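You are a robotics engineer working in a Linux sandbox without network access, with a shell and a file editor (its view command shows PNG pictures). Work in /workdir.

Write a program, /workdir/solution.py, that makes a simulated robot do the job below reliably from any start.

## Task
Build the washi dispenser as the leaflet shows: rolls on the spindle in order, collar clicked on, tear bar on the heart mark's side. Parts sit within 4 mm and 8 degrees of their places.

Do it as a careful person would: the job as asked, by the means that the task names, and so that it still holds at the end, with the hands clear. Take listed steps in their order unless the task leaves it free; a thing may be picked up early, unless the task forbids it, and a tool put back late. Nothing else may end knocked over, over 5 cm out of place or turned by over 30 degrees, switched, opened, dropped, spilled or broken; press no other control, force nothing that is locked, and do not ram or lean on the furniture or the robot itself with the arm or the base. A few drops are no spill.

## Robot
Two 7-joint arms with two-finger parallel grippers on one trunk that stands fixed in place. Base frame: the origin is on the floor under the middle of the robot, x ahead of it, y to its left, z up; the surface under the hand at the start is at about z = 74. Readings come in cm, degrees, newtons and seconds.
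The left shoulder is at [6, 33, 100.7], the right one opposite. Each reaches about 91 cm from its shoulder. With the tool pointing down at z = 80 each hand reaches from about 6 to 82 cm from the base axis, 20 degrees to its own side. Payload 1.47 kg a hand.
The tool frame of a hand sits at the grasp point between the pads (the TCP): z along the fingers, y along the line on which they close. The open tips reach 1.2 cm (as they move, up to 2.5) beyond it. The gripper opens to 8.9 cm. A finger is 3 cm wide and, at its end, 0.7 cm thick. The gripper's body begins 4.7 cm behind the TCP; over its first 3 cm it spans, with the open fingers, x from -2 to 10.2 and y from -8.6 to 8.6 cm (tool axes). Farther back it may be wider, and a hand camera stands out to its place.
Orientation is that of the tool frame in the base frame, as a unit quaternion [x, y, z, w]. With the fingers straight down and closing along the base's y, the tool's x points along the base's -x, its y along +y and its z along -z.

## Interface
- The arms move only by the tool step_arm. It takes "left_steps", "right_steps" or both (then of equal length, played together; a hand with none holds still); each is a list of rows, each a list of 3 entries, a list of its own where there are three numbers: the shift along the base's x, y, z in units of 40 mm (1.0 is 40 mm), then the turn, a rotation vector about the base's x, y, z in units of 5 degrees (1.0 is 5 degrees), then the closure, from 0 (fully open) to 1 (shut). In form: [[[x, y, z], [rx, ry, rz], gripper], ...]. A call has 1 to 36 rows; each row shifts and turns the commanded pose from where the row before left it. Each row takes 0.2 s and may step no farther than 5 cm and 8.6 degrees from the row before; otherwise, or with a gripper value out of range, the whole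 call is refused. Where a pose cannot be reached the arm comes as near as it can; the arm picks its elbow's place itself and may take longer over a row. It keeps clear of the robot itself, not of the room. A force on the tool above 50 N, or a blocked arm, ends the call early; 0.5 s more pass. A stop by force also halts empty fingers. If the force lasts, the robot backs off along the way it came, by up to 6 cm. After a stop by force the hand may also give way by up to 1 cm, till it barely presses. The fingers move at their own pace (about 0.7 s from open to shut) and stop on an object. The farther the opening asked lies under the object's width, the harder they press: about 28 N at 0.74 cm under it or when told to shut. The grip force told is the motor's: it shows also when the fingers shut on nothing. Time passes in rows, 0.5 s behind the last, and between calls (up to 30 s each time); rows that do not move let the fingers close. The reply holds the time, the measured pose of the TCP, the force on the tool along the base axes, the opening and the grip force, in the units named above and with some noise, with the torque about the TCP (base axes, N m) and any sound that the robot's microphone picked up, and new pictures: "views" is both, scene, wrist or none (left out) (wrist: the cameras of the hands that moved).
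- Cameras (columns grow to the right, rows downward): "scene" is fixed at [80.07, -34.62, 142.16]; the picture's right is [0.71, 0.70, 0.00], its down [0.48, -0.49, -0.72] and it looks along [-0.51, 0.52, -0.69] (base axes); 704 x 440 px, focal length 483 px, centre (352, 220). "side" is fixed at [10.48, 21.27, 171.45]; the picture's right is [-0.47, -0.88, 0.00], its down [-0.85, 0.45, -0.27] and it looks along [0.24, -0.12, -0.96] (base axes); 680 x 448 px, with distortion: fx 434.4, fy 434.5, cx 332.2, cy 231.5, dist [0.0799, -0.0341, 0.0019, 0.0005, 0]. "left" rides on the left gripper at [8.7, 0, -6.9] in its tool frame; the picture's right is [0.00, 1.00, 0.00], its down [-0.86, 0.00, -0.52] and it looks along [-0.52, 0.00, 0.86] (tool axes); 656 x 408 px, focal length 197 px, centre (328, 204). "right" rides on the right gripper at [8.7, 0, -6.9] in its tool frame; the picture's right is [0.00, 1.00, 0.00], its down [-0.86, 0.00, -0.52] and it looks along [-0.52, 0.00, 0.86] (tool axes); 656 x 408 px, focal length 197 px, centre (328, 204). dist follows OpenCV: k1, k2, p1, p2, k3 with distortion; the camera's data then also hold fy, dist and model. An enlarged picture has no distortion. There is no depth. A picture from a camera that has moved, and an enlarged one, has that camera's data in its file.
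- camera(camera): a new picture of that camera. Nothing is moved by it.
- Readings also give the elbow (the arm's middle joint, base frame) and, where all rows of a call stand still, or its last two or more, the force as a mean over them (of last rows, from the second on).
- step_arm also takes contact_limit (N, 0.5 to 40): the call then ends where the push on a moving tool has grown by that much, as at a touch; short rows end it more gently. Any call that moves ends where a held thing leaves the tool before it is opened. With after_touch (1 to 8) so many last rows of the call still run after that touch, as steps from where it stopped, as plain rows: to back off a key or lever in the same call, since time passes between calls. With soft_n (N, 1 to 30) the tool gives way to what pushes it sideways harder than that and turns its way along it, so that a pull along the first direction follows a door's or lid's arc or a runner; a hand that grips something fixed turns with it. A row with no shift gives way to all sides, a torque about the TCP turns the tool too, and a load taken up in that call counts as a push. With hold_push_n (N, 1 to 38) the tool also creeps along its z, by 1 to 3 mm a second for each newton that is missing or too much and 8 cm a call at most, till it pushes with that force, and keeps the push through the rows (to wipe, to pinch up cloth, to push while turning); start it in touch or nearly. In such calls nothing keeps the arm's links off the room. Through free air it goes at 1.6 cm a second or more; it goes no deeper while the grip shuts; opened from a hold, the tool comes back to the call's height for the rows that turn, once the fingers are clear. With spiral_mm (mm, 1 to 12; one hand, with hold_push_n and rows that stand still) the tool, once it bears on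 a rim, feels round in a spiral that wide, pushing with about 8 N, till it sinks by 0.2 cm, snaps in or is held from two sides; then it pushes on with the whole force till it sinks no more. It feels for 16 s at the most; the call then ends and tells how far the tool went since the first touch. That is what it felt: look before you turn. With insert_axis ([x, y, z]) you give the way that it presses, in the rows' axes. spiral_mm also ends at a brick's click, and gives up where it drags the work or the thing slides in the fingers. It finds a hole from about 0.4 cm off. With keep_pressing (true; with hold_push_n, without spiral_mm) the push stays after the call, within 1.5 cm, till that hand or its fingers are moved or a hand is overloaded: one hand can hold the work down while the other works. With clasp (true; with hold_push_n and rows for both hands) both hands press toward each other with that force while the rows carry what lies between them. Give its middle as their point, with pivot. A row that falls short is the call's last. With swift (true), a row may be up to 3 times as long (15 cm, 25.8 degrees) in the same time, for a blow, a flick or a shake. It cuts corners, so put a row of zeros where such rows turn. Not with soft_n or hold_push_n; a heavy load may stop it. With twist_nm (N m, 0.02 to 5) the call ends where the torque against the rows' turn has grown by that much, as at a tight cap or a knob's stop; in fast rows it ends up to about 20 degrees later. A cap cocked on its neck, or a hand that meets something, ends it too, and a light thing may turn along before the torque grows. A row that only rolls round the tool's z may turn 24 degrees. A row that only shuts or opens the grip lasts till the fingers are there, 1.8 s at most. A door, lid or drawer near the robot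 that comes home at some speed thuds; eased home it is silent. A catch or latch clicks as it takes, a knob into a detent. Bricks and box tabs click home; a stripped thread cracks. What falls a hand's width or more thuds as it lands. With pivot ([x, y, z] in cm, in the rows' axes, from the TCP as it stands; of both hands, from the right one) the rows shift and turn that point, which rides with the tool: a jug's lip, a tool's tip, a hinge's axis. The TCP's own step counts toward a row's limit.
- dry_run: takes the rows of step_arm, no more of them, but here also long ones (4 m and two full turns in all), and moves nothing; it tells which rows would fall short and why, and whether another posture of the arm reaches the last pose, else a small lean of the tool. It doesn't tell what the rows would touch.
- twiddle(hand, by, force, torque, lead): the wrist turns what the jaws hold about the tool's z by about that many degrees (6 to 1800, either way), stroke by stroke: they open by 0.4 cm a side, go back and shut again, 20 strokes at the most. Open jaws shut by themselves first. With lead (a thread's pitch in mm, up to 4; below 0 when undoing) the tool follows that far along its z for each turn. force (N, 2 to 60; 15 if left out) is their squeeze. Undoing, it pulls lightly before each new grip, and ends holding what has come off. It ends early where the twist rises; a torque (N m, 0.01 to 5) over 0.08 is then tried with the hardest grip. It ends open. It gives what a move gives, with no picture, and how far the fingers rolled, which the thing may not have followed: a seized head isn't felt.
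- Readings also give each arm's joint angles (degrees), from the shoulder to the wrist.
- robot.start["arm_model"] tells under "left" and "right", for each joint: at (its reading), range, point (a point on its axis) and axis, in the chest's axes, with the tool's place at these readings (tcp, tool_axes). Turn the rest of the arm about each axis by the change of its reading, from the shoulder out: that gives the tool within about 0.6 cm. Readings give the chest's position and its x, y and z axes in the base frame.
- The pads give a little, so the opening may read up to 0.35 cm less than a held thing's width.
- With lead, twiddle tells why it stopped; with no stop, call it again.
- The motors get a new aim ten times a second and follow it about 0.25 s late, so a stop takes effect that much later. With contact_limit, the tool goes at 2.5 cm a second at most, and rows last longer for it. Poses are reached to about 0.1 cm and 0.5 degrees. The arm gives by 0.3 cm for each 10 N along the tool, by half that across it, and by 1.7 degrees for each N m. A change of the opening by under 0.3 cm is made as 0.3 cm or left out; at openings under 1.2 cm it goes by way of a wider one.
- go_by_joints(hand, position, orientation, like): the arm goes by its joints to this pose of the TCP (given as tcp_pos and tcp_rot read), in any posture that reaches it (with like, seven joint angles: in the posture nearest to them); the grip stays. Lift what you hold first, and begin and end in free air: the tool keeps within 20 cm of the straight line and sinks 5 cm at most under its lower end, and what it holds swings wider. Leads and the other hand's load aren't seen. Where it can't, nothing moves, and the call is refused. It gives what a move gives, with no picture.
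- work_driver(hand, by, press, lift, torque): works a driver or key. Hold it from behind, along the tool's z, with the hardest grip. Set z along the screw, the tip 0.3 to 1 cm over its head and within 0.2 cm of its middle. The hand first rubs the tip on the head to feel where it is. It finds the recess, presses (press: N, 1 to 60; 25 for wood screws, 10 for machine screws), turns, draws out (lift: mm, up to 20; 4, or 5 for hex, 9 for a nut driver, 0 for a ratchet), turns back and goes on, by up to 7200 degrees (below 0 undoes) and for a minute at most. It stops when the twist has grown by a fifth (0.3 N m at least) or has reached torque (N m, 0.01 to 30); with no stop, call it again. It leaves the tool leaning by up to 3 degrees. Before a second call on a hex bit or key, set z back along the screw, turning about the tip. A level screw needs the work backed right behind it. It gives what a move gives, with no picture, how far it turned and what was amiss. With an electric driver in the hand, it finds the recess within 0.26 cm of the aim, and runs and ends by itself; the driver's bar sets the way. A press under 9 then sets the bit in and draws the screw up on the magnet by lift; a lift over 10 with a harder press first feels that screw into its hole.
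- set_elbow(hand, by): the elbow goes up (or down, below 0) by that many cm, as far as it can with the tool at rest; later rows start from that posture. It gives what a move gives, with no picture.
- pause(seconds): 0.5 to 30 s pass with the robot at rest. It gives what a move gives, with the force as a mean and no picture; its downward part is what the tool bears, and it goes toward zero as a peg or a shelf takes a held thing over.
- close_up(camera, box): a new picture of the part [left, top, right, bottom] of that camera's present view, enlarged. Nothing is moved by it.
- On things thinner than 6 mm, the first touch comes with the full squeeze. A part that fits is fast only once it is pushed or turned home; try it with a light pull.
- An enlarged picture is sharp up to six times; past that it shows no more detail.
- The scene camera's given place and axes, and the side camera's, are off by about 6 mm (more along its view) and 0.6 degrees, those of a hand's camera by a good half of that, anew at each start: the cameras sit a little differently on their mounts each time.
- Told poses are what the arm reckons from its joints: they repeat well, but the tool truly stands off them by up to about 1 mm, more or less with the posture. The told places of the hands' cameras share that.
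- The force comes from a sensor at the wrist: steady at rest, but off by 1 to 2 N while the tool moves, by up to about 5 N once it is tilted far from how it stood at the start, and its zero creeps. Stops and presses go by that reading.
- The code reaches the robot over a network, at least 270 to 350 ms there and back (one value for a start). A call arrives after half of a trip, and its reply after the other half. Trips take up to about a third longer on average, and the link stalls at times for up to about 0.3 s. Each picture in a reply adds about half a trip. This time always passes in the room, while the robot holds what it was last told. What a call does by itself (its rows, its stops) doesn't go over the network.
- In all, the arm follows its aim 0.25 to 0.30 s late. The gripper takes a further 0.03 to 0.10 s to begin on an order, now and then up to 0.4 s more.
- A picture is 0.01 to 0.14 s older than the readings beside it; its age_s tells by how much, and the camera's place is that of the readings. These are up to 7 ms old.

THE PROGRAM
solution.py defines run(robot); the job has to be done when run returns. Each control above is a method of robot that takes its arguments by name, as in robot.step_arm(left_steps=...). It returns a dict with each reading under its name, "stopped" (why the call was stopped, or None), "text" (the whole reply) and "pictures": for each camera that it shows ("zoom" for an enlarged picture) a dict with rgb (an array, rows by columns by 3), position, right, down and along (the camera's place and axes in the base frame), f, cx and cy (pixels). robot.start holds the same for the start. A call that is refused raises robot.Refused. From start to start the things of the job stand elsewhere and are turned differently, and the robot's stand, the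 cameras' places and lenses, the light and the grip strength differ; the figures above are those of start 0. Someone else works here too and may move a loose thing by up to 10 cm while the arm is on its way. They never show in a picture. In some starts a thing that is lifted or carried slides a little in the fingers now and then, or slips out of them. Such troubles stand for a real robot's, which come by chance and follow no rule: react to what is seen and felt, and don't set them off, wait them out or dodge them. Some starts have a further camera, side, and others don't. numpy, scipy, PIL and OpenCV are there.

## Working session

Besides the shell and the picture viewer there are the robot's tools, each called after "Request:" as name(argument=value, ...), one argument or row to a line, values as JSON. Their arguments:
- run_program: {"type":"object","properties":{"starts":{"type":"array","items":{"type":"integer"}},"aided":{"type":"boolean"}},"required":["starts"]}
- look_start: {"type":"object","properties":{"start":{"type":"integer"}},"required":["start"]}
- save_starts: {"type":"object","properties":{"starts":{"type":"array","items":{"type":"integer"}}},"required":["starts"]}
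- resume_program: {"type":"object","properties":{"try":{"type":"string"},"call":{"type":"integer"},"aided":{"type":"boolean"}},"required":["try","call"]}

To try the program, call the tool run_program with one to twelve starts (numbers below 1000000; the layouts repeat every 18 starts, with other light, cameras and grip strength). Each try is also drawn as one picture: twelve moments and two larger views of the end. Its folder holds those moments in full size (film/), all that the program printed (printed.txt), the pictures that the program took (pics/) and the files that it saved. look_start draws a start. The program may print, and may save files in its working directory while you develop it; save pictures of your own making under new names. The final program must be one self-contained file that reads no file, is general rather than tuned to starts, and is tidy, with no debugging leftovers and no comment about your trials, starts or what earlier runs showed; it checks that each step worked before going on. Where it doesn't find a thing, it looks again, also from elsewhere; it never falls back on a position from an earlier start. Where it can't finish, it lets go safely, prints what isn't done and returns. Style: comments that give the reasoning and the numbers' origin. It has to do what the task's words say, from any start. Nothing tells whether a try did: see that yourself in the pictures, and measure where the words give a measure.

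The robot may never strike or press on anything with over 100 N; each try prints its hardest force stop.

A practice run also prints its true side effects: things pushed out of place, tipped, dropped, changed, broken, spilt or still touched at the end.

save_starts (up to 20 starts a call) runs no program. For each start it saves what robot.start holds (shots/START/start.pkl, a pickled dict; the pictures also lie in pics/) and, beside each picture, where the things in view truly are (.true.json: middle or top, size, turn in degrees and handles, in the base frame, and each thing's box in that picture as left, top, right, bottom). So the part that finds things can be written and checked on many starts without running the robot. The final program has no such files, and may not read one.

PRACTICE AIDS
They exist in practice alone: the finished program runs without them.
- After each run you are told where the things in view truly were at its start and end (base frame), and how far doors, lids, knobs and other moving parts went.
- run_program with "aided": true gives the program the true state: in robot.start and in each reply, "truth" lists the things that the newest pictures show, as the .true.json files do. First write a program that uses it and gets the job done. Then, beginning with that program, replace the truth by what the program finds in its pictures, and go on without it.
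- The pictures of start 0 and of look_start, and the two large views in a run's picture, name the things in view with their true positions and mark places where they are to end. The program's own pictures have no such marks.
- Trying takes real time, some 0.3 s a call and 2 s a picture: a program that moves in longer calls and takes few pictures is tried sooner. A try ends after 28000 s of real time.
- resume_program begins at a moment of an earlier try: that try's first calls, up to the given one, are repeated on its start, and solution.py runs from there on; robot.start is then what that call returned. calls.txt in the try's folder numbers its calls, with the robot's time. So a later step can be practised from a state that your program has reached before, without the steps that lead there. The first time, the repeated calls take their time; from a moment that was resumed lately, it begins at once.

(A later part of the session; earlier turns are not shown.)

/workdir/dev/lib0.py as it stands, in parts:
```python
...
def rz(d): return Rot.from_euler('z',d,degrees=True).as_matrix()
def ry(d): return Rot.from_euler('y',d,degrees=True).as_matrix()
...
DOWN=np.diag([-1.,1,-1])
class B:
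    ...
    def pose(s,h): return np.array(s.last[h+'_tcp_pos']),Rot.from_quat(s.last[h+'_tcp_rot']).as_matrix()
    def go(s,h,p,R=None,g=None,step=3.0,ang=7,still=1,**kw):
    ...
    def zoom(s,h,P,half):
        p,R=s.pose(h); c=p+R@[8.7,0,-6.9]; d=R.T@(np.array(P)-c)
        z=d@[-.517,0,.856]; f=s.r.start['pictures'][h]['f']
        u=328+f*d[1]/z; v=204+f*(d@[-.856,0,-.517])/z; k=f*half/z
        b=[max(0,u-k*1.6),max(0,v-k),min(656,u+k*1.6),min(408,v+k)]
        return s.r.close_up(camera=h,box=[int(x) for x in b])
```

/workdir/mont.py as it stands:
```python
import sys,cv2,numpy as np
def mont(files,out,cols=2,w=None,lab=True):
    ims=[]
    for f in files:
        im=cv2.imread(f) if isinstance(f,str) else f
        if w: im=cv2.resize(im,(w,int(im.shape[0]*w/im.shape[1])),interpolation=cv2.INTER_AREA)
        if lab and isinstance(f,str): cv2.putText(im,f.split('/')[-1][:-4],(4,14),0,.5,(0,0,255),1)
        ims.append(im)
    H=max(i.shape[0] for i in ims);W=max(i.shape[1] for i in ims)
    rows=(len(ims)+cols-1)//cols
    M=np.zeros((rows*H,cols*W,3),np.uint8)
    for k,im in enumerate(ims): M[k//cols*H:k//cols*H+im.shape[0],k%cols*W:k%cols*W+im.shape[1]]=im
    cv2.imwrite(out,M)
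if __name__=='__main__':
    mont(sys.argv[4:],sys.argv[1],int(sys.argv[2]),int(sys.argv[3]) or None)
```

View /workdir/v/a.png

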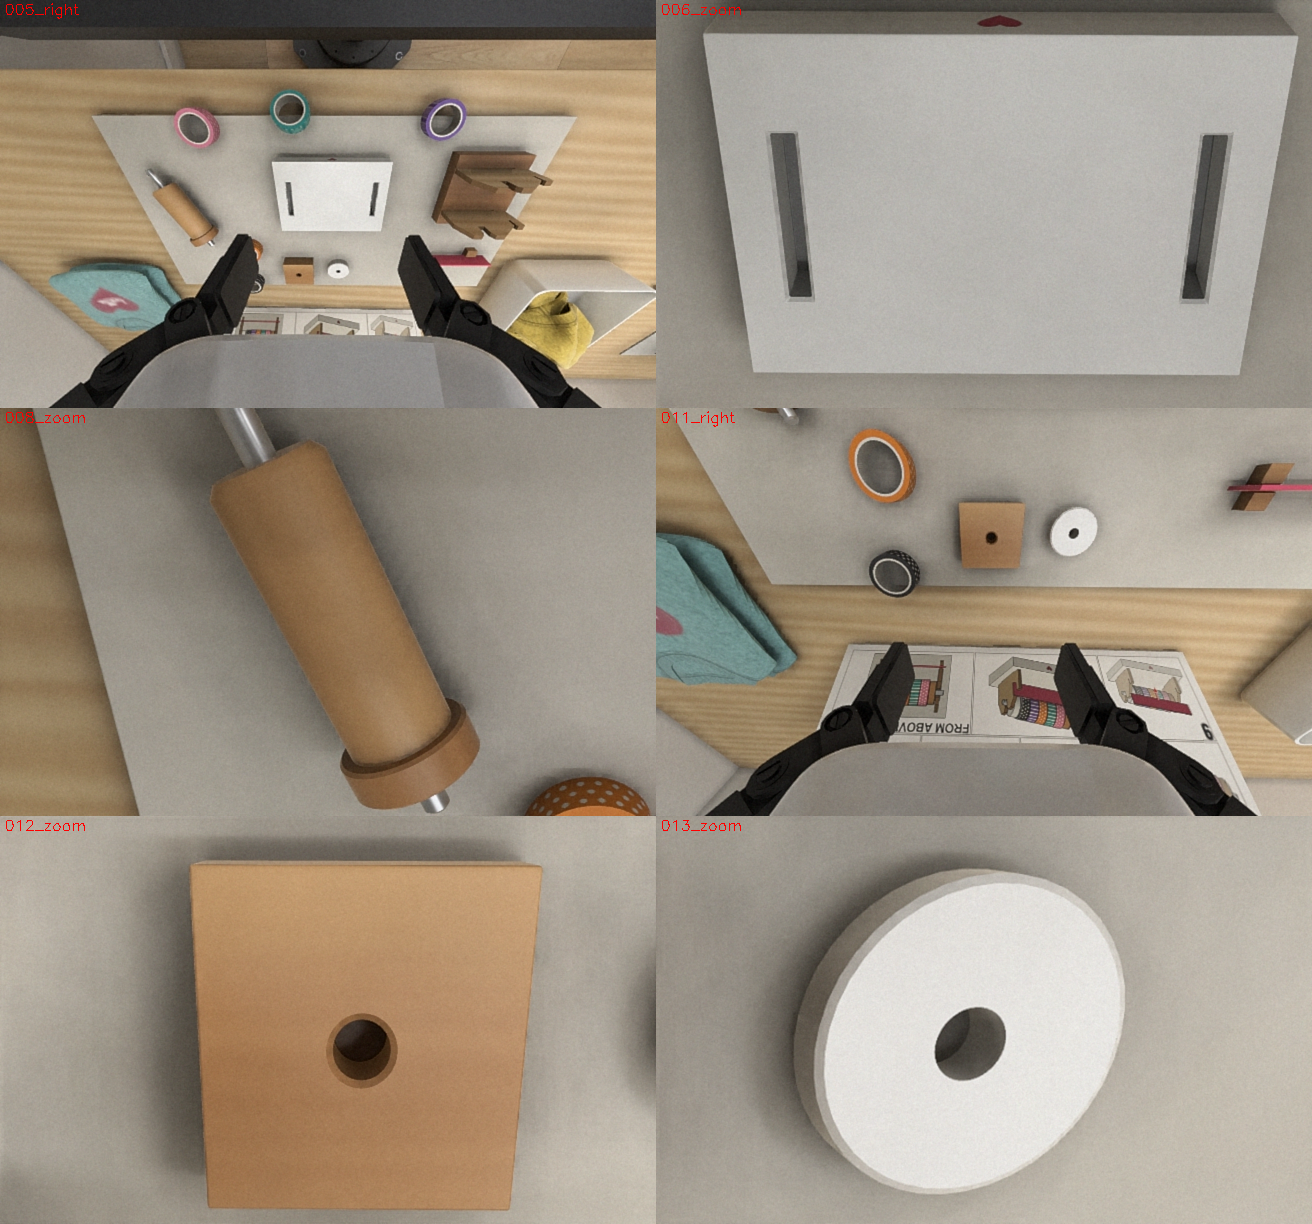

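View /workdir/v/b.png

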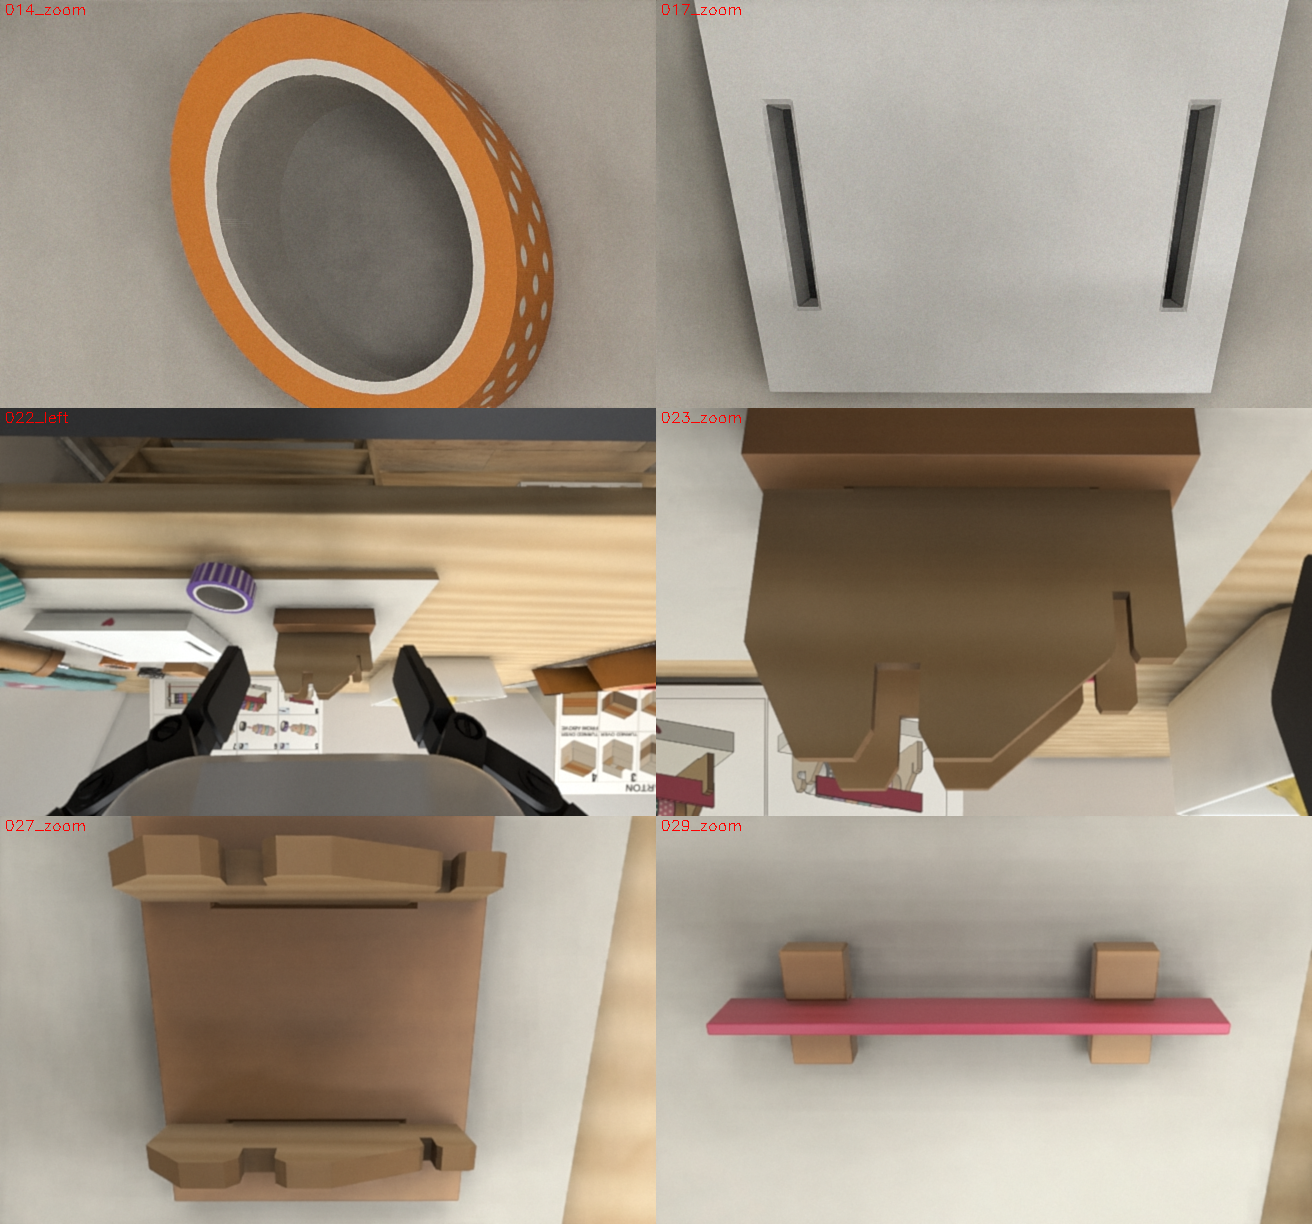

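View /workdir/runs/003_start13/film.png

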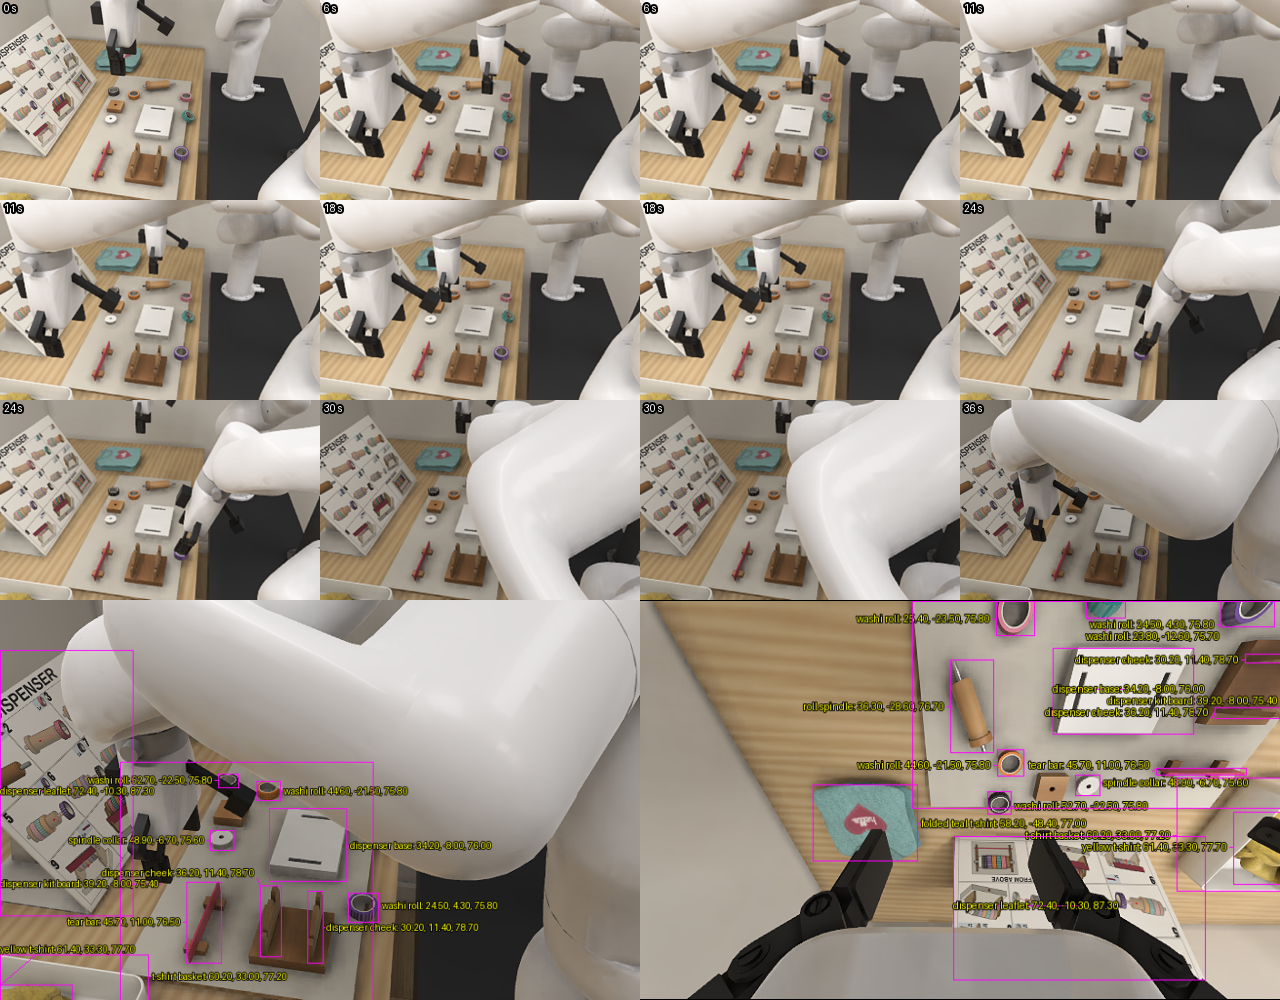

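```bash
cd /workdir; cat runs/003_start13/calls.txt | head -8; python3 - <<'E'
import pickle
for i in range(18):
    s=pickle.load(open(f'shots/{i}/start.pkl','rb'))
    print(i,s['left_joint angles'],s['right_joint angles'],[ (h,round(s['pictures'][h]['f'],1),s['pictures'][h]['rgb'].shape[:2],s['pictures'][h]['cx'],'dist' in s['pictures'][h]) for h in('left','right','scene')])
import numpy as np
from scipy.spatial.transform import Rotation as Rot
for i in range(0,18,3):
    s=pickle.load(open(f'shots/{i}/start.pkl','rb'))
    for h in('left','right'):
        R=Rot.from_quat(s[h+'_tcp_rot']).as_matrix();p=s['pictures'][h]
        print(i,h,np.round(R.T@(p['position']-s[h+'_tcp_pos']),2),np.round(R.T@p['along'],4),np.round(R.T@p['right'],4), s[h+'_tcp_rot'])
E
```

```text
1 2.3 s step_arm
2 5.7 s step_arm
3 6.7 s step_arm
4 7.1 s camera
5 7.7 s close_up
6 10.4 s step_arm
7 10.8 s close_up
8 13.6 s step_arm
0 [84.9, -40.5, -69.4, 112.3, -37.6, 85.5, -155.4] [24.5, 5.4, 13.4, 90.6, -1.3, 84.2, -142.1] [('left', 197.4, (408, 656), 328.0, False), ('right', 197.4, (408, 656), 328.0, False), ('scene', 482.7, (440, 704), 352.0, False)]
1 [38.3, -19.6, -15.0, 119.8, -5.0, 79.1, -154.9] [85.7, -22.6, -50.8, 115.0, -17.8, 80.2, -139.7] [('left', 197.4, (408, 656), 328.0, False), ('right', 197.4, (408, 656), 328.0, False), ('scene', 545.1, (440, 704), 352.0, False)]
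2 [111.3, -47.1, -82.3, 98.7, -46.6, 89.7, -147.0] [84.2, -24.8, -49.0, 114.1, -18.7, 83.1, -139.7] [('left', 197.4, (408, 656), 328.0, False), ('right', 197.4, (408, 656), 328.0, False), ('scene', 604.4, (440, 704), 352.0, False)]
3 [50.8, -17.1, -12.6, 116.2, -3.8, 80.5, -140.6] [75.5, -40.6, -42.8, 124.0, -26.3, 88.3, -138.8] [('left', 197.4, (408, 656), 328.0, False), ('right', 197.4, (408, 656), 328.0, False), ('scene', 503.1, (440, 704), 352.0, False)]
4 [38.3, -19.7, -15.8, 126.9, -5.5, 72.2, -155.0] [63.2, -31.1, -24.9, 121.9, -12.6, 86.8, -137.8] [('left', 197.4, (408, 656), 328.0, False), ('right', 197.4, (408, 656), 328.0, False), ('scene', 593.5, (440, 704), 352.0, False)]
5 [38.2, -20.4, -15.5, 122.8, -5.4, 77.1, -155.2] [64.1, -29.3, -25.3, 120.4, -12.1, 86.6, -137.5] [('left', 197.4, (408, 656), 328.0, False), ('right', 197.4, (408, 656), 328.0, False), ('scene', 449.7, (440, 704), 352.0, False)]
6 [40.2, -12.6, -13.4, 114.9, -3.0, 77.4, -152.2] [79.3, -33.0, -48.3, 126.9, -24.7, 77.7, -138.4] [('left', 197.4, (408, 656), 328.0, False), ('right', 197.4, (408, 656), 328.0, False), ('scene', 604.4, (440, 704), 352.0, False)]
7 [26.8, 2.1, 8.0, 109.6, -0.3, 68.3, -145.0] [-65.3, -40.5, 45.7, 124.2, 27.9, 87.0, 151.0] [('left', 197.4, (408, 656), 328.0, False), ('right', 197.4, (408, 656), 328.0, False), ('scene', 527.9, (440, 704), 352.0, False)]
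8 [89.2, -32.6, -77.2, 113.3, -32.7, 76.9, -157.4] [28.5, -1.6, 4.0, 107.6, 0.1, 74.1, -147.4] [('left', 197.4, (408, 656), 328.0, False), ('right', 197.4, (408, 656), 328.0, False), ('scene', 604.4, (440, 704), 352.0, False)]
9 [82.1, -42.5, -46.8, 124.2, -29.6, 88.1, -135.0] [36.4, -9.2, 3.8, 110.6, 0.6, 78.6, -140.0] [('left', 197.4, (408, 656), 328.0, False), ('right', 197.4, (408, 656), 328.0, False), ('scene', 526.8, (440, 704), 352.0, False)]
10 [27.7, -5.3, 2.3, 112.0, 0.2, 73.2, -150.1] [79.3, -34.7, -47.0, 124.8, -25.0, 81.3, -138.1] [('left', 197.4, (408, 656), 328.0, False), ('right', 197.4, (408, 656), 328.0, False), ('scene', 604.4, (440, 704), 352.0, False)]
11 [66.1, -44.4, -36.5, 125.1, -24.8, 92.9, -143.1] [35.6, -10.3, 3.9, 115.6, 0.7, 74.7, -140.8] [('left', 197.4, (408, 656), 328.0, False), ('right', 197.4, (408, 656), 328.0, False), ('scene', 465.7, (440, 704), 352.0, False)]
12 [75.1, -54.7, -44.9, 121.2, -36.0, 101.2, -142.9] [27.6, -1.4, 5.1, 105.7, 0.1, 75.8, -147.3] [('left', 197.4, (408, 656), 328.0, False), ('right', 197.4, (408, 656), 328.0, False), ('scene', 486.3, (440, 704), 352.0, False)]
13 [40.0, -11.8, -1.0, 114.0, -0.2, 77.7, -140.9] [-71.9, -30.2, 54.0, 121.6, 24.7, 78.3, 152.8] [('left', 197.4, (408, 656), 328.0, False), ('right', 197.4, (408, 656), 328.0, False), ('scene', 604.4, (440, 704), 352.0, False)]
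14 [-74.8, -21.3, 42.4, 112.8, 14.5, 83.5, 143.9] [26.6, 5.2, 11.1, 91.6, -1.0, 83.3, -142.1] [('left', 197.4, (408, 656), 328.0, False), ('right', 197.4, (408, 656), 328.0, False), ('scene', 492.3, (440, 704), 352.0, False)]
15 [39.6, -14.7, -14.3, 120.6, -3.5, 73.8, -153.2] [90.3, -48.1, -58.2, 123.2, -39.2, 87.8, -135.0] [('left', 197.4, (408, 656), 328.0, False), ('right', 197.4, (408, 656), 328.0, False), ('scene', 490.7, (440, 704), 352.0, False)]
16 [92.7, -27.3, -68.5, 119.7, -26.6, 72.8, -145.0] [83.6, -27.6, -49.7, 119.7, -21.1, 79.6, -138.7] [('left', 197.4, (408, 656), 328.0, False), ('right', 197.4, (408, 656), 328.0, False), ('scene', 494.2, (440, 704), 352.0, False)]
17 [72.7, -41.8, -39.1, 119.8, -25.0, 94.3, -140.6] [82.4, -24.6, -48.1, 115.4, -18.2, 82.0, -140.4] [('left', 197.4, (408, 656), 328.0, False), ('right', 197.4, (408, 656), 328.0, False), ('scene', 511.3, (440, 704), 352.0, False)]
0 left [ 8.66 -0.03 -6.95] [-0.5158 -0.0012  0.8567] [4.0e-04 1.0e+00 1.6e-03] [0.0, 1.0, 0.0, 0.001]
0 right [ 8.58  0.05 -6.88] [-5.159e-01 -6.000e-04  8.567e-01] [0.0012 1.     0.0014] [0.0, 1.0, 0.0, 0.0]
3 left [ 8.7   0.04 -6.95] [-5.181e-01 -7.000e-04  8.553e-01] [-1.8e-03  1.0e+00 -2.0e-04] [-0.001, 1.0, 0.0, 0.0]
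3 right [ 8.74 -0.03 -6.86] [-5.182e-01 -8.000e-04  8.552e-01] [-1.9e-03  1.0e+00 -3.0e-04] [-0.001, 1.0, 0.0, 0.0]
6 left [ 8.68 -0.03 -6.9 ] [-5.184e-01 -4.000e-04  8.552e-01] [-7.e-04  1.e+00  1.e-04] [-0.001, 1.0, 0.0, 0.0]
6 right [ 8.58  0.06 -6.89] [-5.186e-01  3.000e-04  8.550e-01] [1.2e-03 1.0e+00 2.0e-04] [0.0, 1.0, 0.0, 0.0]
9 left [ 8.66 -0.03 -6.94] [-5.172e-01  3.000e-04  8.558e-01] [ 2.e-04  1.e+00 -2.e-04] [0.0, 1.0, 0.0, 0.001]
9 right [ 8.61  0.06 -6.91] [-5.175e-01  4.000e-04  8.557e-01] [9.e-04 1.e+00 1.e-04] [0.0, 1.0, 0.0, 0.0]
12 left [ 8.7  -0.05 -6.91] [-5.189e-01 -6.000e-04  8.548e-01] [0.e+00 1.e+00 5.e-04] [0.0, 1.0, 0.0, 0.0]
12 right [ 8.55 -0.03 -6.88] [-5.180e-01 -2.000e-04  8.554e-01] [6.e-04 1.e+00 5.e-04] [0.0, 1.0, 0.0, 0.0]
15 left [ 8.71 -0.04 -6.94] [-5.165e-01 -5.000e-04  8.562e-01] [-7.e-04  1.e+00  1.e-04] [-0.001, 1.0, -0.001, -0.002]
15 right [ 8.61 -0.04 -6.88] [-0.5173  0.      0.8558] [7.e-04 1.e+00 3.e-04] [0.001, 1.0, 0.001, -0.001]
```

```bash
cd /workdir; cat >> dev/lib0.py <<'E'
class Kin:
    def __init__(s,m,chest):
        s.q0=np.radians(m['at']); s.lo,s.hi=np.radians(np.array(m['range'])).T
        s.pt=np.array(m['point'])+chest; a=np.array(m['axis']); s.ax=a/np.linalg.norm(a,axis=1)[:,None]
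        s.p=np.array(m['tcp'])+chest; s.R=Rot.from_matrix(np.array(m['tool_axes']).T).as_matrix()
    def fk(s,q):
        R=np.eye(3);t=np.zeros(3);P=[];A=[]
        Rs=Rot.from_rotvec(s.ax*(q-s.q0)[:,None]).as_matrix()
        for i in range(7):
            P.append(R@s.pt[i]+t);A.append(R@s.ax[i])
            t=t+R@(s.pt[i]-Rs[i]@s.pt[i]);R=R@Rs[i]
        return R@s.p+t,R@s.R,np.array(P),np.array(A)
    def ik(s,p,R,q):
        q=q.copy()
        for it in range(60):
            p1,R1,P,A=s.fk(q)
            e=np.r_[p-p1,20*Rot.from_matrix(R@R1.T).as_rotvec()]
            J=np.vstack([np.cross(A,p1-P).T,20*A.T])
            Ji=J.T@np.linalg.inv(J@J.T+1*np.eye(6))
            n=np.zeros(7);n[2]=-q[2]*.5
            d=Ji@e+(np.eye(7)-Ji@J)@n
            q+=d*min(1,.4/np.abs(d).max())
            q[6]=(q[6]+np.pi)%(2*np.pi)-np.pi
            if np.abs(d).max()<1e-3:break
        return q,np.linalg.norm(e)
def jgo(b,h,p,R):
    k=Kin(b.r.start['arm_model'][h],b.r.start['chest position'])
    q,e=k.ik(np.array(p,float),R,np.radians([30,0,0,100,0,80,0.]))
    t=b.last['time']
    try: b.last=b.r.go_by_joints(hand=h,position=[float(x) for x in p],orientation=list(Rot.from_matrix(R).as_quat()),like=list(np.degrees(q)))
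    except b.r.Refused as x: print('REFUSED',x); return False
    p1,R1=b.pose(h)
    print('jgo',h,np.round(np.degrees(q)),round(e,2),b.last[h+'_joint angles'],np.round(p1-p,2),round(Rot.from_matrix(R1@R.T).magnitude()*57.3,2),round(b.last['time']-t,1),'fk',np.round(k.fk(np.radians(b.last[h+'_joint angles']))[0]-p1,2))
    return True
E
cat dev/lib0.py > solution.py; cat >> solution.py <<'E'
def run(robot):
    b=B(robot)
    # start 13: board at (39.2,-8)
    jgo(b,'left',[35,35,105],rz(180)@DOWN)
    print(b.last['text'])
    jgo(b,'right',[41,-30,95],rz(180)@DOWN)
    for g in (0,.2,.4,.5,.6,.75,.9,1):
        b.go('right',[46,-30,79],g=g,still=5)
        b.go('right',[46,-30,75],step=.15,contact_limit=3,still=0)
        print('TOUCH',g,b.last['right_gripper_width'],b.last['right_tcp_pos'],b.last['right_ft_force'])
        if g==0: print(b.last['text'])
    b.go('right',[46,-30,95],g=0)
    jgo(b,'right',[42,-12,95],rz(180)@DOWN)
    jgo(b,'left',[42,22,98],rz(-90)@ry(-59)@DOWN)
    robot.camera(camera='left')
    b.zoom('left',[42,-12,105],16)
    jgo(b,'right',[42,-12,95],rz(-90)@DOWN)
    b.zoom('left',[42,-12,105],16)
    b.zoom('left',[42,-12,98],6)
    b.go('right',[42,-12,95],g=.55,still=5)
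    b.zoom('left',[42,-12,98],6)
    b.go('right',[42,-12,95],g=1,still=5)
    b.zoom('left',[42,-12,98],6)
    robot.camera(camera='right')
    print(robot.dry_run(right_steps=[[[0,0,-3],[0,0,-30],0]]))
E
```

```text
(no output)
```

Request:
run_program(
  starts=[13],
)

```text
start 13: the program ran to its end; ended at 75 s after 32 calls; force stops 0; side effects: none; picture: runs/004_start13/film.png
truly, at the start (base frame, cm): dispenser cheek middle [30.2, 11.4, 78.7], turned -90.0 degrees; dispenser cheek middle [36.2, 11.4, 78.7], turned -90.0 degrees; tear bar middle [45.7, 11.0, 76.5], turned -90.0 degrees; roll spindle middle [36.3, -28.6, 76.7], turned -68.0 degrees; washi roll middle [25.4, -23.5, 75.8], turned 119.0 degrees; washi roll middle [23.8, -12.6, 75.7], turned -127.0 degrees; washi roll middle [44.6, -21.5, 75.8], turned -38.0 degrees; washi roll middle [24.5, 4.3, 75.8], turned 51.0 degrees; washi roll middle [52.7, -22.5, 75.8], turned -101.0 degrees; spindle collar middle [48.9, -6.7, 75.6], turned -33.0 degrees; folded teal t-shirt middle [58.2, -48.4, 77.0], turned -89.0 degrees; folded teal t-shirt middle [58.8, -47.9, 75.0], turned -91.0 degrees; dispenser base middle [34.2, -8.0, 76.0], turned -90.0 degrees; dispenser kit board middle [39.2, -8.0, 75.4], turned -90.0 degrees; dispenser leaflet middle [72.4, -10.3, 87.3], turned -91.0 degrees; yellow t-shirt middle [61.4, 33.3, 77.7], its own corners (two of the hem, then the upper outer ends) [[62.8, 28.4, 74.5], [56.8, 30.2, 74.6], [52.7, 33.1, 74.5], [62.7, 36.8, 74.6]], the middle of its top edge [56.8, 31.5, 79.1], 18% lying open
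truly, at the end (base frame, cm): dispenser cheek middle [30.2, 11.4, 78.7], turned -90.0 degrees; dispenser cheek middle [36.2, 11.4, 78.7], turned -90.0 degrees; tear bar middle [45.7, 11.0, 76.5], turned -90.0 degrees; roll spindle middle [36.2, -28.4, 76.7], turned -68.0 degrees; washi roll middle [25.4, -23.5, 75.8], turned 119.0 degrees; washi roll middle [23.8, -12.6, 75.7], turned -127.0 degrees; washi roll middle [44.6, -21.5, 75.8], turned -38.0 degrees; washi roll middle [24.5, 4.3, 75.8], turned 51.0 degrees; washi roll middle [52.7, -22.5, 75.8], turned -101.0 degrees; spindle collar middle [48.9, -6.7, 75.6], turned -33.0 degrees; dispenser base middle [34.2, -8.0, 76.0], turned -90.0 degrees; dispenser kit board middle [39.2, -8.0, 75.4], turned -90.0 degrees; yellow t-shirt middle [61.4, 33.3, 77.7], its own corners (two of the hem, then the upper outer ends) [[62.8, 28.4, 74.5], [56.8, 30.2, 74.6], [52.7, 33.1, 74.5], [62.7, 36.8, 74.6]], the middle of its top edge [56.8, 31.5, 79.1], 18% lying open; t-shirt basket middle [60.2, 33.0, 77.2], turned 0.0 degrees; dispenser leaflet middle [72.4, -10.3, 87.3], turned -91.0 degrees; folded teal t-shirt middle [58.2, -48.4, 77.0], turned -89.0 degrees
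.9, 6.3, 0.4, 143.3, -0.3, 30.3, 4.7] [0.2, -0.3, 0.2] 3.6 35.4
right err [-0.01  0.02  2.51] 0.0 stopped in row 12 (right hand): the force on the tool changed by as much as was asked; the commanded pose now lies on the row's line, as far along as the tool got [3.9, 8.8, 0.4, 143.4, -0.3, 27.8, 4.7] [0.2, -0.2, 0.8] 3.6 38.6
TOUCH 0.6 3.6 [45.99, -29.98, 77.51] [0.2, -0.2, 0.8]
right err [-0.02  0.01 -0.01] 0.0 None [3.9, 6.3, 0.5, 143.2, -0.2, 30.4, 4.7] [0.2, 0.2, 0.3] 2.2 40.7
right err [-0.02  0.02  2.57] 0.11 stopped in row 12 (right hand): the force on the tool changed by as much as was asked; the commanded pose now lies on the row's line, as far along as the tool got [3.9, 8.7, 0.5, 143.4, -0.3, 27.9, 4.7] [-0.5, -0.3, 0.5] 2.2 43.9
TOUCH 0.75 2.2 [45.98, -29.98, 77.57] [-0.5, -0.3, 0.5]
right err [ 0.07  0.04 -0.03] 0.0 None [3.9, 6.5, 0.5, 143.1, -0.2, 30.4, 4.7] [-0.2, 0.1, 0.0] 0.8 46.1
right err [0.06 0.04 2.56] 0.0 stopped in row 12 (right hand): the force on the tool changed by as much as was asked; the commanded pose now lies on the row's line, as far along as the tool got [3.9, 8.8, 0.5, 143.3, -0.3, 27.9, 4.7] [-0.4, 0.0, 0.8] 0.8 49.3
TOUCH 0.9 0.8 [46.06, -29.96, 77.56] [-0.4, 0.0, 0.8]
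right err [ 0.02 -0.05 -0.04] 0.0 None [3.8, 6.4, 0.4, 143.1, -0.2, 30.4, 4.5] [0.0, -0.3, 0.1] 0.0 51.4
right err [ 0.01 -0.07  2.49] 0.0 stopped in row 12 (right hand): the force on the tool changed by as much as was asked; the commanded pose now lies on the row's line, as far along as the tool got [3.8, 8.8, 0.4, 143.4, -0.3, 27.8, 4.6] [0.2, -0.2, 0.4] 0.0 54.6
TOUCH 1 0.0 [46.01, -30.07, 77.49] [0.2, -0.2, 0.4]
right err [-0.01 -0.02  0.03] 0.16 None [3.7, -12.0, 0.5, 132.6, 0.1, 59.3, 4.3] [0.0, 0.1, 0.0] 8.88 56.9
jgo right [ 30.  -9.   0. 130.   0.  59.  30.] 0.0 [28.7, -8.9, 1.5, 129.5, 0.2, 59.5, 30.1] [ 0.   -0.02  0.02] 0.16 2.5 fk [-0.01 -0.01 -0.02]
jgo left [-14. -11.  -0. 140.  57.  81.  50.] 0.0 [-12.8, -10.8, -1.4, 139.8, 57.2, 80.5, 49.8] [0.03 0.02 0.03] 0.12 2.3 fk [ 0.05  0.05 -0.01]
jgo right [ 30.  -9.  -0. 130.  -0.  59. -60.] 0.0 [34.0, -9.1, -3.7, 129.7, -0.5, 59.1, -59.1] [0.   0.   0.03] 0.3 4.8 fk [0.05 0.   0.01]
right err [ 0.   -0.04 -0.07] 0.0 None [34.0, -9.1, -3.7, 129.9, -0.5, 59.0, -59.1] [-0.2, 0.2, 0.0] 4.04 70.3
right err [ 0.   -0.01  0.02] 0.0 None [34.0, -9.1, -3.7, 129.7, -0.5, 59.1, -59.1] [-0.1, 0.3, 0.3] 0.0 73.4
{'stopped': None, 'text': 'every row is in reach', 'every row is in reach': '', 'pictures': {}}
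```

```bash
cd /workdir; grep -E "^TOUCH|^jgo|REFUSED" runs/004_start13/printed.txt | cut -c1-170; grep -A22 "^TOUCH 0 " runs/004_start13/printed.txt | tail -8|cut -c1-250; P=runs/004_start13/pics;  ls $P/*.png | grep -v 000_ | tail -n +2 | xargs python3 mont.py v/a.png 2 0; ls $P | tail -3
```

```text
jgo left [ -4. -37.  -0. 136.  -0.  81.  -4.] 0.0 [-3.6, -37.4, -0.2, 136.1, -0.2, 81.2, -3.7] [-0.03  0.01 -0.02] 0.16 3.6 fk [ 0.02 -0.01 -0.01]
jgo right [  5. -22.  -0. 142.  -0.  60.   5.] 0.0 [4.5, -22.0, 0.4, 141.6, 0.1, 60.3, 4.7] [ 0.    0.02 -0.03] 0.11 4.0 fk [ 0.04 -0.01  0.01]
TOUCH 0 8.88 [45.95, -30.0, 76.3] [0.0, -0.3, 0.7]
TOUCH 0.2 7.08 [46.02, -30.0, 76.9] [0.4, 0.1, 0.9]
TOUCH 0.4 5.28 [46.01, -30.01, 77.3] [0.3, 0.4, 0.5]
TOUCH 0.5 4.4 [45.98, -30.02, 77.43] [-0.1, 0.0, 1.0]
TOUCH 0.6 3.6 [45.99, -29.98, 77.51] [0.2, -0.2, 0.8]
TOUCH 0.75 2.2 [45.98, -29.98, 77.57] [-0.5, -0.3, 0.5]
TOUCH 0.9 0.8 [46.06, -29.96, 77.56] [-0.4, 0.0, 0.8]
TOUCH 1 0.0 [46.01, -30.07, 77.49] [0.2, -0.2, 0.4]
jgo right [ 30.  -9.   0. 130.   0.  59.  30.] 0.0 [28.7, -8.9, 1.5, 129.5, 0.2, 59.5, 30.1] [ 0.   -0.02  0.02] 0.16 2.5 fk [-0.01 -0.01 -0.02]
jgo left [-14. -11.  -0. 140.  57.  81.  50.] 0.0 [-12.8, -10.8, -1.4, 139.8, 57.2, 80.5, 49.8] [0.03 0.02 0.03] 0.12 2.3 fk [ 0.05  0.05 -0.01]
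jgo right [ 30.  -9.  -0. 130.  -0.  59. -60.] 0.0 [34.0, -9.1, -3.7, 129.7, -0.5, 59.1, -59.1] [0.   0.   0.03] 0.3 4.8 fk [0.05 0.   0.01]
right_gripper_force: 0.0
right_joint angles: [4.0, 10.8, 0.3, 143.6, -0.5, 25.5, 4.9]
right_elbow: [16.6, -32.19, 128.49]
right joints allow a turn about the tool's z of: [180.0, -220.0]
chest position: [0.02, 0.0, 100.69]
chest axes: [[1.0, 0.0, 0.0], [0.0, 1.0, 0.0], [0.0, 0.0, 1.0]]
stopped in row 20 (right hand): the force on the tool changed by as much as was asked; the commanded pose now lies on the row's line, as far along as the tool got
right err [ 0.    0.02 -0.03] 0.0 None [4.0, 6.3, 0.4, 143.3, -0.4, 30.3, 4.8] [0.0, -0.1, 0.1] 7.08 17.8
042_zoom.png
043_right.json
043_right.png
```

View /workdir/v/a.png

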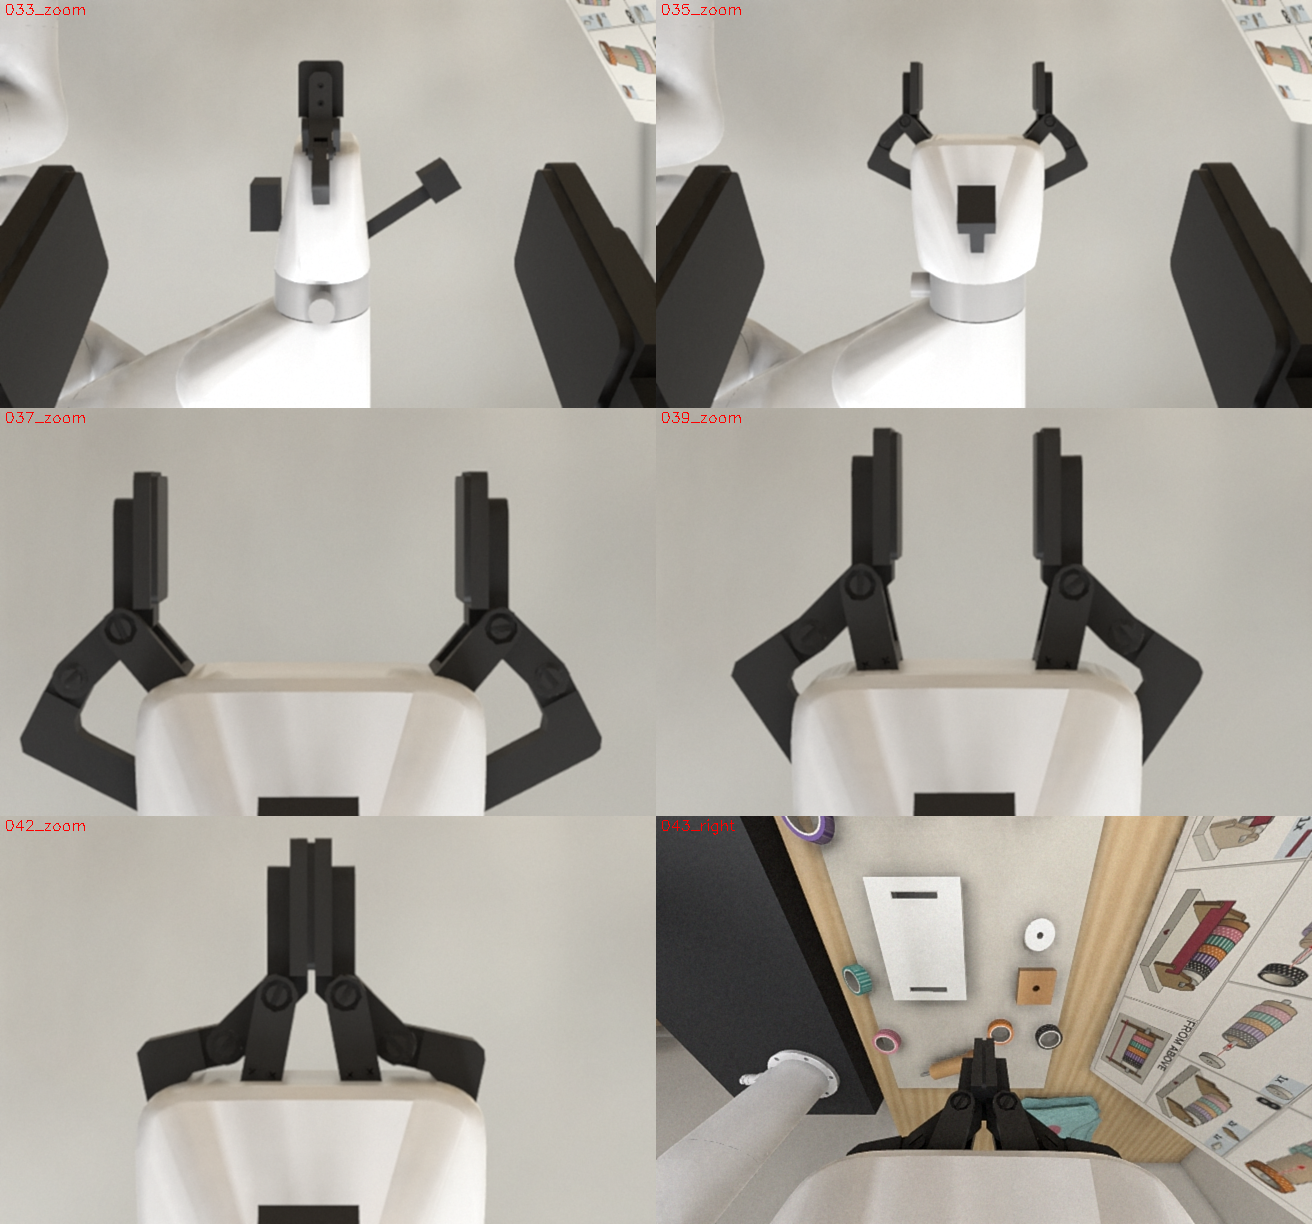

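```bash
cd /workdir; cat dev/lib0.py > solution.py; cat >> solution.py <<'E'
def run(robot):
    b=B(robot); D={}
    def shot(name,h,P,half):
        r=b.zoom(h,P,half); z=r['pictures']['zoom']; z['hand']=h; z['tcp']=b.pose(h); D.setdefault(name,[]).append(z)
    def look(h,P,yaw,dist,obl,tilt=0):
        R=rz(yaw)@ry(-tilt)@DOWN; a=np.radians(obl)
        c=np.array(P)-dist*(rz(yaw)@[np.sin(a),0,-np.cos(a)])
        return jgo(b,h,c-R@[8.7,0,-6.9],R)
    jgo(b,'left',[35,38,105],rz(180)@DOWN)
    jgo(b,'right',[41,-30,100],rz(180)@DOWN)
    base=[34.2,-8,77]; block=[49.2,-14,76.8]; col=[48.9,-6.7,76]; roll=[44.6,-21.5,76.2]; sp=[36.3,-28.6,76.7]
    for yaw,obl,tilt in((180,15,0),(100,35,0),(-90,30,0),(180,45,20),(-130,5,-20)):
        if look('right',base,yaw,24,obl,tilt): shot('base','right',base,8)
    for yaw,obl in((180,10),(100,40),(-90,40)):
        if look('right',[47,-14,76],yaw,21,obl):
            shot('block','right',block,3.5);shot('collar','right',col,2.6);shot('roll','right',roll,2.8)
    for yaw,obl in((112,5),(-158,10)):
        if look('right',sp,yaw,20,obl): shot('spindle','right',sp,7)
    jgo(b,'right',[41,-35,100],rz(180)@DOWN)
    for yaw,obl,tilt in((180,15,0),(90,35,0),(-100,30,0),(180,45,20),(-130,5,-20)):
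        if look('left',base,yaw,26,obl,tilt): shot('base','left',base,8)
    rack=[33.2,11.4,79]; bar=[45.7,11,76.5]
    for yaw,obl,tilt in((180,45,10),(180,5,0),(-90,40,0),(100,40,0)):
        if look('left',rack,yaw,22,obl,tilt): shot('rack','left',rack,6.5);shot('bar','left',bar,6)
    # lift a cheek
    R=rz(90)@DOWN
    jgo(b,'left',[36.2,11.4,92],R)
    b.go('left',[36.2,11.4,83],g=.7)
    b.go('left',[36.2,11.4,83],g=1,still=5)
    shot('cheekgrip','left',[36.2,11.4,79],6)
    b.go('left',[36.2,11.4,84],step=.2)
    b.go('left',[36.2,11.4,97])
    jgo(b,'left',[42,8,100],rz(180)@DOWN)
    shot('cheekheld','left',[42,8,96],6)
    if look('right',[42,8,96],90,24,80,50): shot('cheekside','right',[42,8,96],5)
    if look('right',[42,8,96],60,24,90,60): shot('cheekside','right',[42,8,96],5)
    pickle.dump(D,open('geo.pkl','wb'))
E
sed -i 's/^        print(h,.err.,.*$/        print(h,np.round(p1-p,2),s.last["stopped"],s.last[h+"_ft_force"],s.last[h+"_gripper_width"])/; s/^    print(.jgo.,h.*$//' solution.py
```

```text
(no output)
```

Request:
run_program(
  starts=[13],
)

```text
start 13: the program ran to its end; ended at 103 s after 63 calls; force stops 0; side effects: washi cheek is still touched; picture: runs/005_start13/film.png
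truly, at the start (base frame, cm): dispenser cheek middle [30.2, 11.4, 78.7], turned -90.0 degrees; dispenser cheek middle [36.2, 11.4, 78.7], turned -90.0 degrees; tear bar middle [45.7, 11.0, 76.5], turned -90.0 degrees; roll spindle middle [36.3, -28.6, 76.7], turned -68.0 degrees; washi roll middle [25.4, -23.5, 75.8], turned 119.0 degrees; washi roll middle [23.8, -12.6, 75.7], turned -127.0 degrees; washi roll middle [44.6, -21.5, 75.8], turned -38.0 degrees; washi roll middle [24.5, 4.3, 75.8], turned 51.0 degrees; washi roll middle [52.7, -22.5, 75.8], turned -101.0 degrees; spindle collar middle [48.9, -6.7, 75.6], turned -33.0 degrees; folded teal t-shirt middle [58.2, -48.4, 77.0], turned -89.0 degrees; folded teal t-shirt middle [58.8, -47.9, 75.0], turned -91.0 degrees; dispenser base middle [34.2, -8.0, 76.0], turned -90.0 degrees; dispenser kit board middle [39.2, -8.0, 75.4], turned -90.0 degrees; dispenser leaflet middle [72.4, -10.3, 87.3], turned -91.0 degrees; yellow t-shirt middle [61.4, 33.3, 77.7], its own corners (two of the hem, then the upper outer ends) [[62.8, 28.4, 74.5], [56.8, 30.2, 74.6], [52.7, 33.1, 74.5], [62.7, 36.8, 74.6]], the middle of its top edge [56.8, 31.5, 79.1], 18% lying open
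truly, at the end (base frame, cm): dispenser cheek middle [30.2, 11.4, 78.7], turned -90.0 degrees; dispenser cheek middle [41.9, 8.0, 95.6], turned 0.0 degrees; tear bar middle [45.7, 11.0, 76.5], turned -90.0 degrees; roll spindle middle [36.2, -28.4, 76.7], turned -68.0 degrees; washi roll middle [25.4, -23.5, 75.8], turned 119.0 degrees; washi roll middle [23.8, -12.6, 75.7], turned -127.0 degrees; washi roll middle [44.6, -21.5, 75.8], turned -38.0 degrees; washi roll middle [24.5, 4.3, 75.8], turned 51.0 degrees; washi roll middle [52.7, -22.5, 75.8], turned -101.0 degrees; spindle collar middle [48.9, -6.7, 75.6], turned -33.0 degrees; dispenser base middle [34.2, -8.0, 76.0], turned -90.0 degrees; dispenser kit board middle [39.2, -8.0, 75.4], turned -90.0 degrees; yellow t-shirt middle [61.4, 33.3, 77.7], its own corners (two of the hem, then the upper outer ends) [[62.8, 28.4, 74.5], [56.8, 30.2, 74.6], [52.7, 33.1, 74.5], [62.7, 36.8, 74.6]], the middle of its top edge [56.8, 31.5, 79.1], 18% lying open; dispenser leaflet middle [72.4, -10.3, 87.3], turned -91.0 degrees; t-shirt basket middle [60.2, 33.0, 77.2], turned 0.0 degrees
left [-0.04 -0.08  0.  ] None [-0.1, 0.1, -0.1] 2.68
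left [0.04 0.01 0.03] None [-0.4, -0.3, -0.2] 0.6
left [ 0.01  0.02 -0.08] None [-0.1, -0.1, -0.4] 0.6
left [-0.05  0.01  0.08] None [0.0, 0.1, -0.4] 0.6
```

```bash
cd /workdir; ls runs/005_start13; cp runs/005_start13/geo.pkl dev/ 2>/dev/null || find . -name geo.pkl; python3 - <<'E'
import pickle,numpy as np
from mont import mont
D=pickle.load(open('dev/geo.pkl','rb'))
print({k:len(v) for k,v in D.items()})
mont([z['rgb'][:,:,::-1].copy() for z in D['cheekgrip']+D['cheekheld']+D['cheekside']+D['spindle']],'v/a.png',2)
for k in D:
  for z in D[k][:1]:
    p,R=z['tcp']; print(k,z['hand'],np.round(R.T@(z['position']-p),2),z['f'])
E
```

```text
calls.txt
film
film.png
geo.pkl
pics
printed.txt
solution.py
{'base': 10, 'block': 3, 'collar': 3, 'roll': 3, 'spindle': 2, 'rack': 4, 'bar': 4, 'cheekgrip': 1, 'cheekheld': 1, 'cheekside': 2}
base right [ 8.56  0.04 -6.86] 587.8
block right [ 8.55 -0.01 -6.92] 1032.5
collar right [ 8.55  0.   -6.92] 1454.9
roll right [ 8.55  0.   -6.92] 1491.3
spindle right [ 8.65  0.05 -6.89] 522.9
rack left [ 8.67 -0.05 -6.95] 688.3
bar left [ 8.67 -0.04 -6.95] 529.8
cheekgrip left [ 8.62  0.04 -6.93] 470.9
cheekheld left [ 8.65 -0.06 -6.92] 470.9
cheekside right [ 8.73  0.07 -6.94] 980.9
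```

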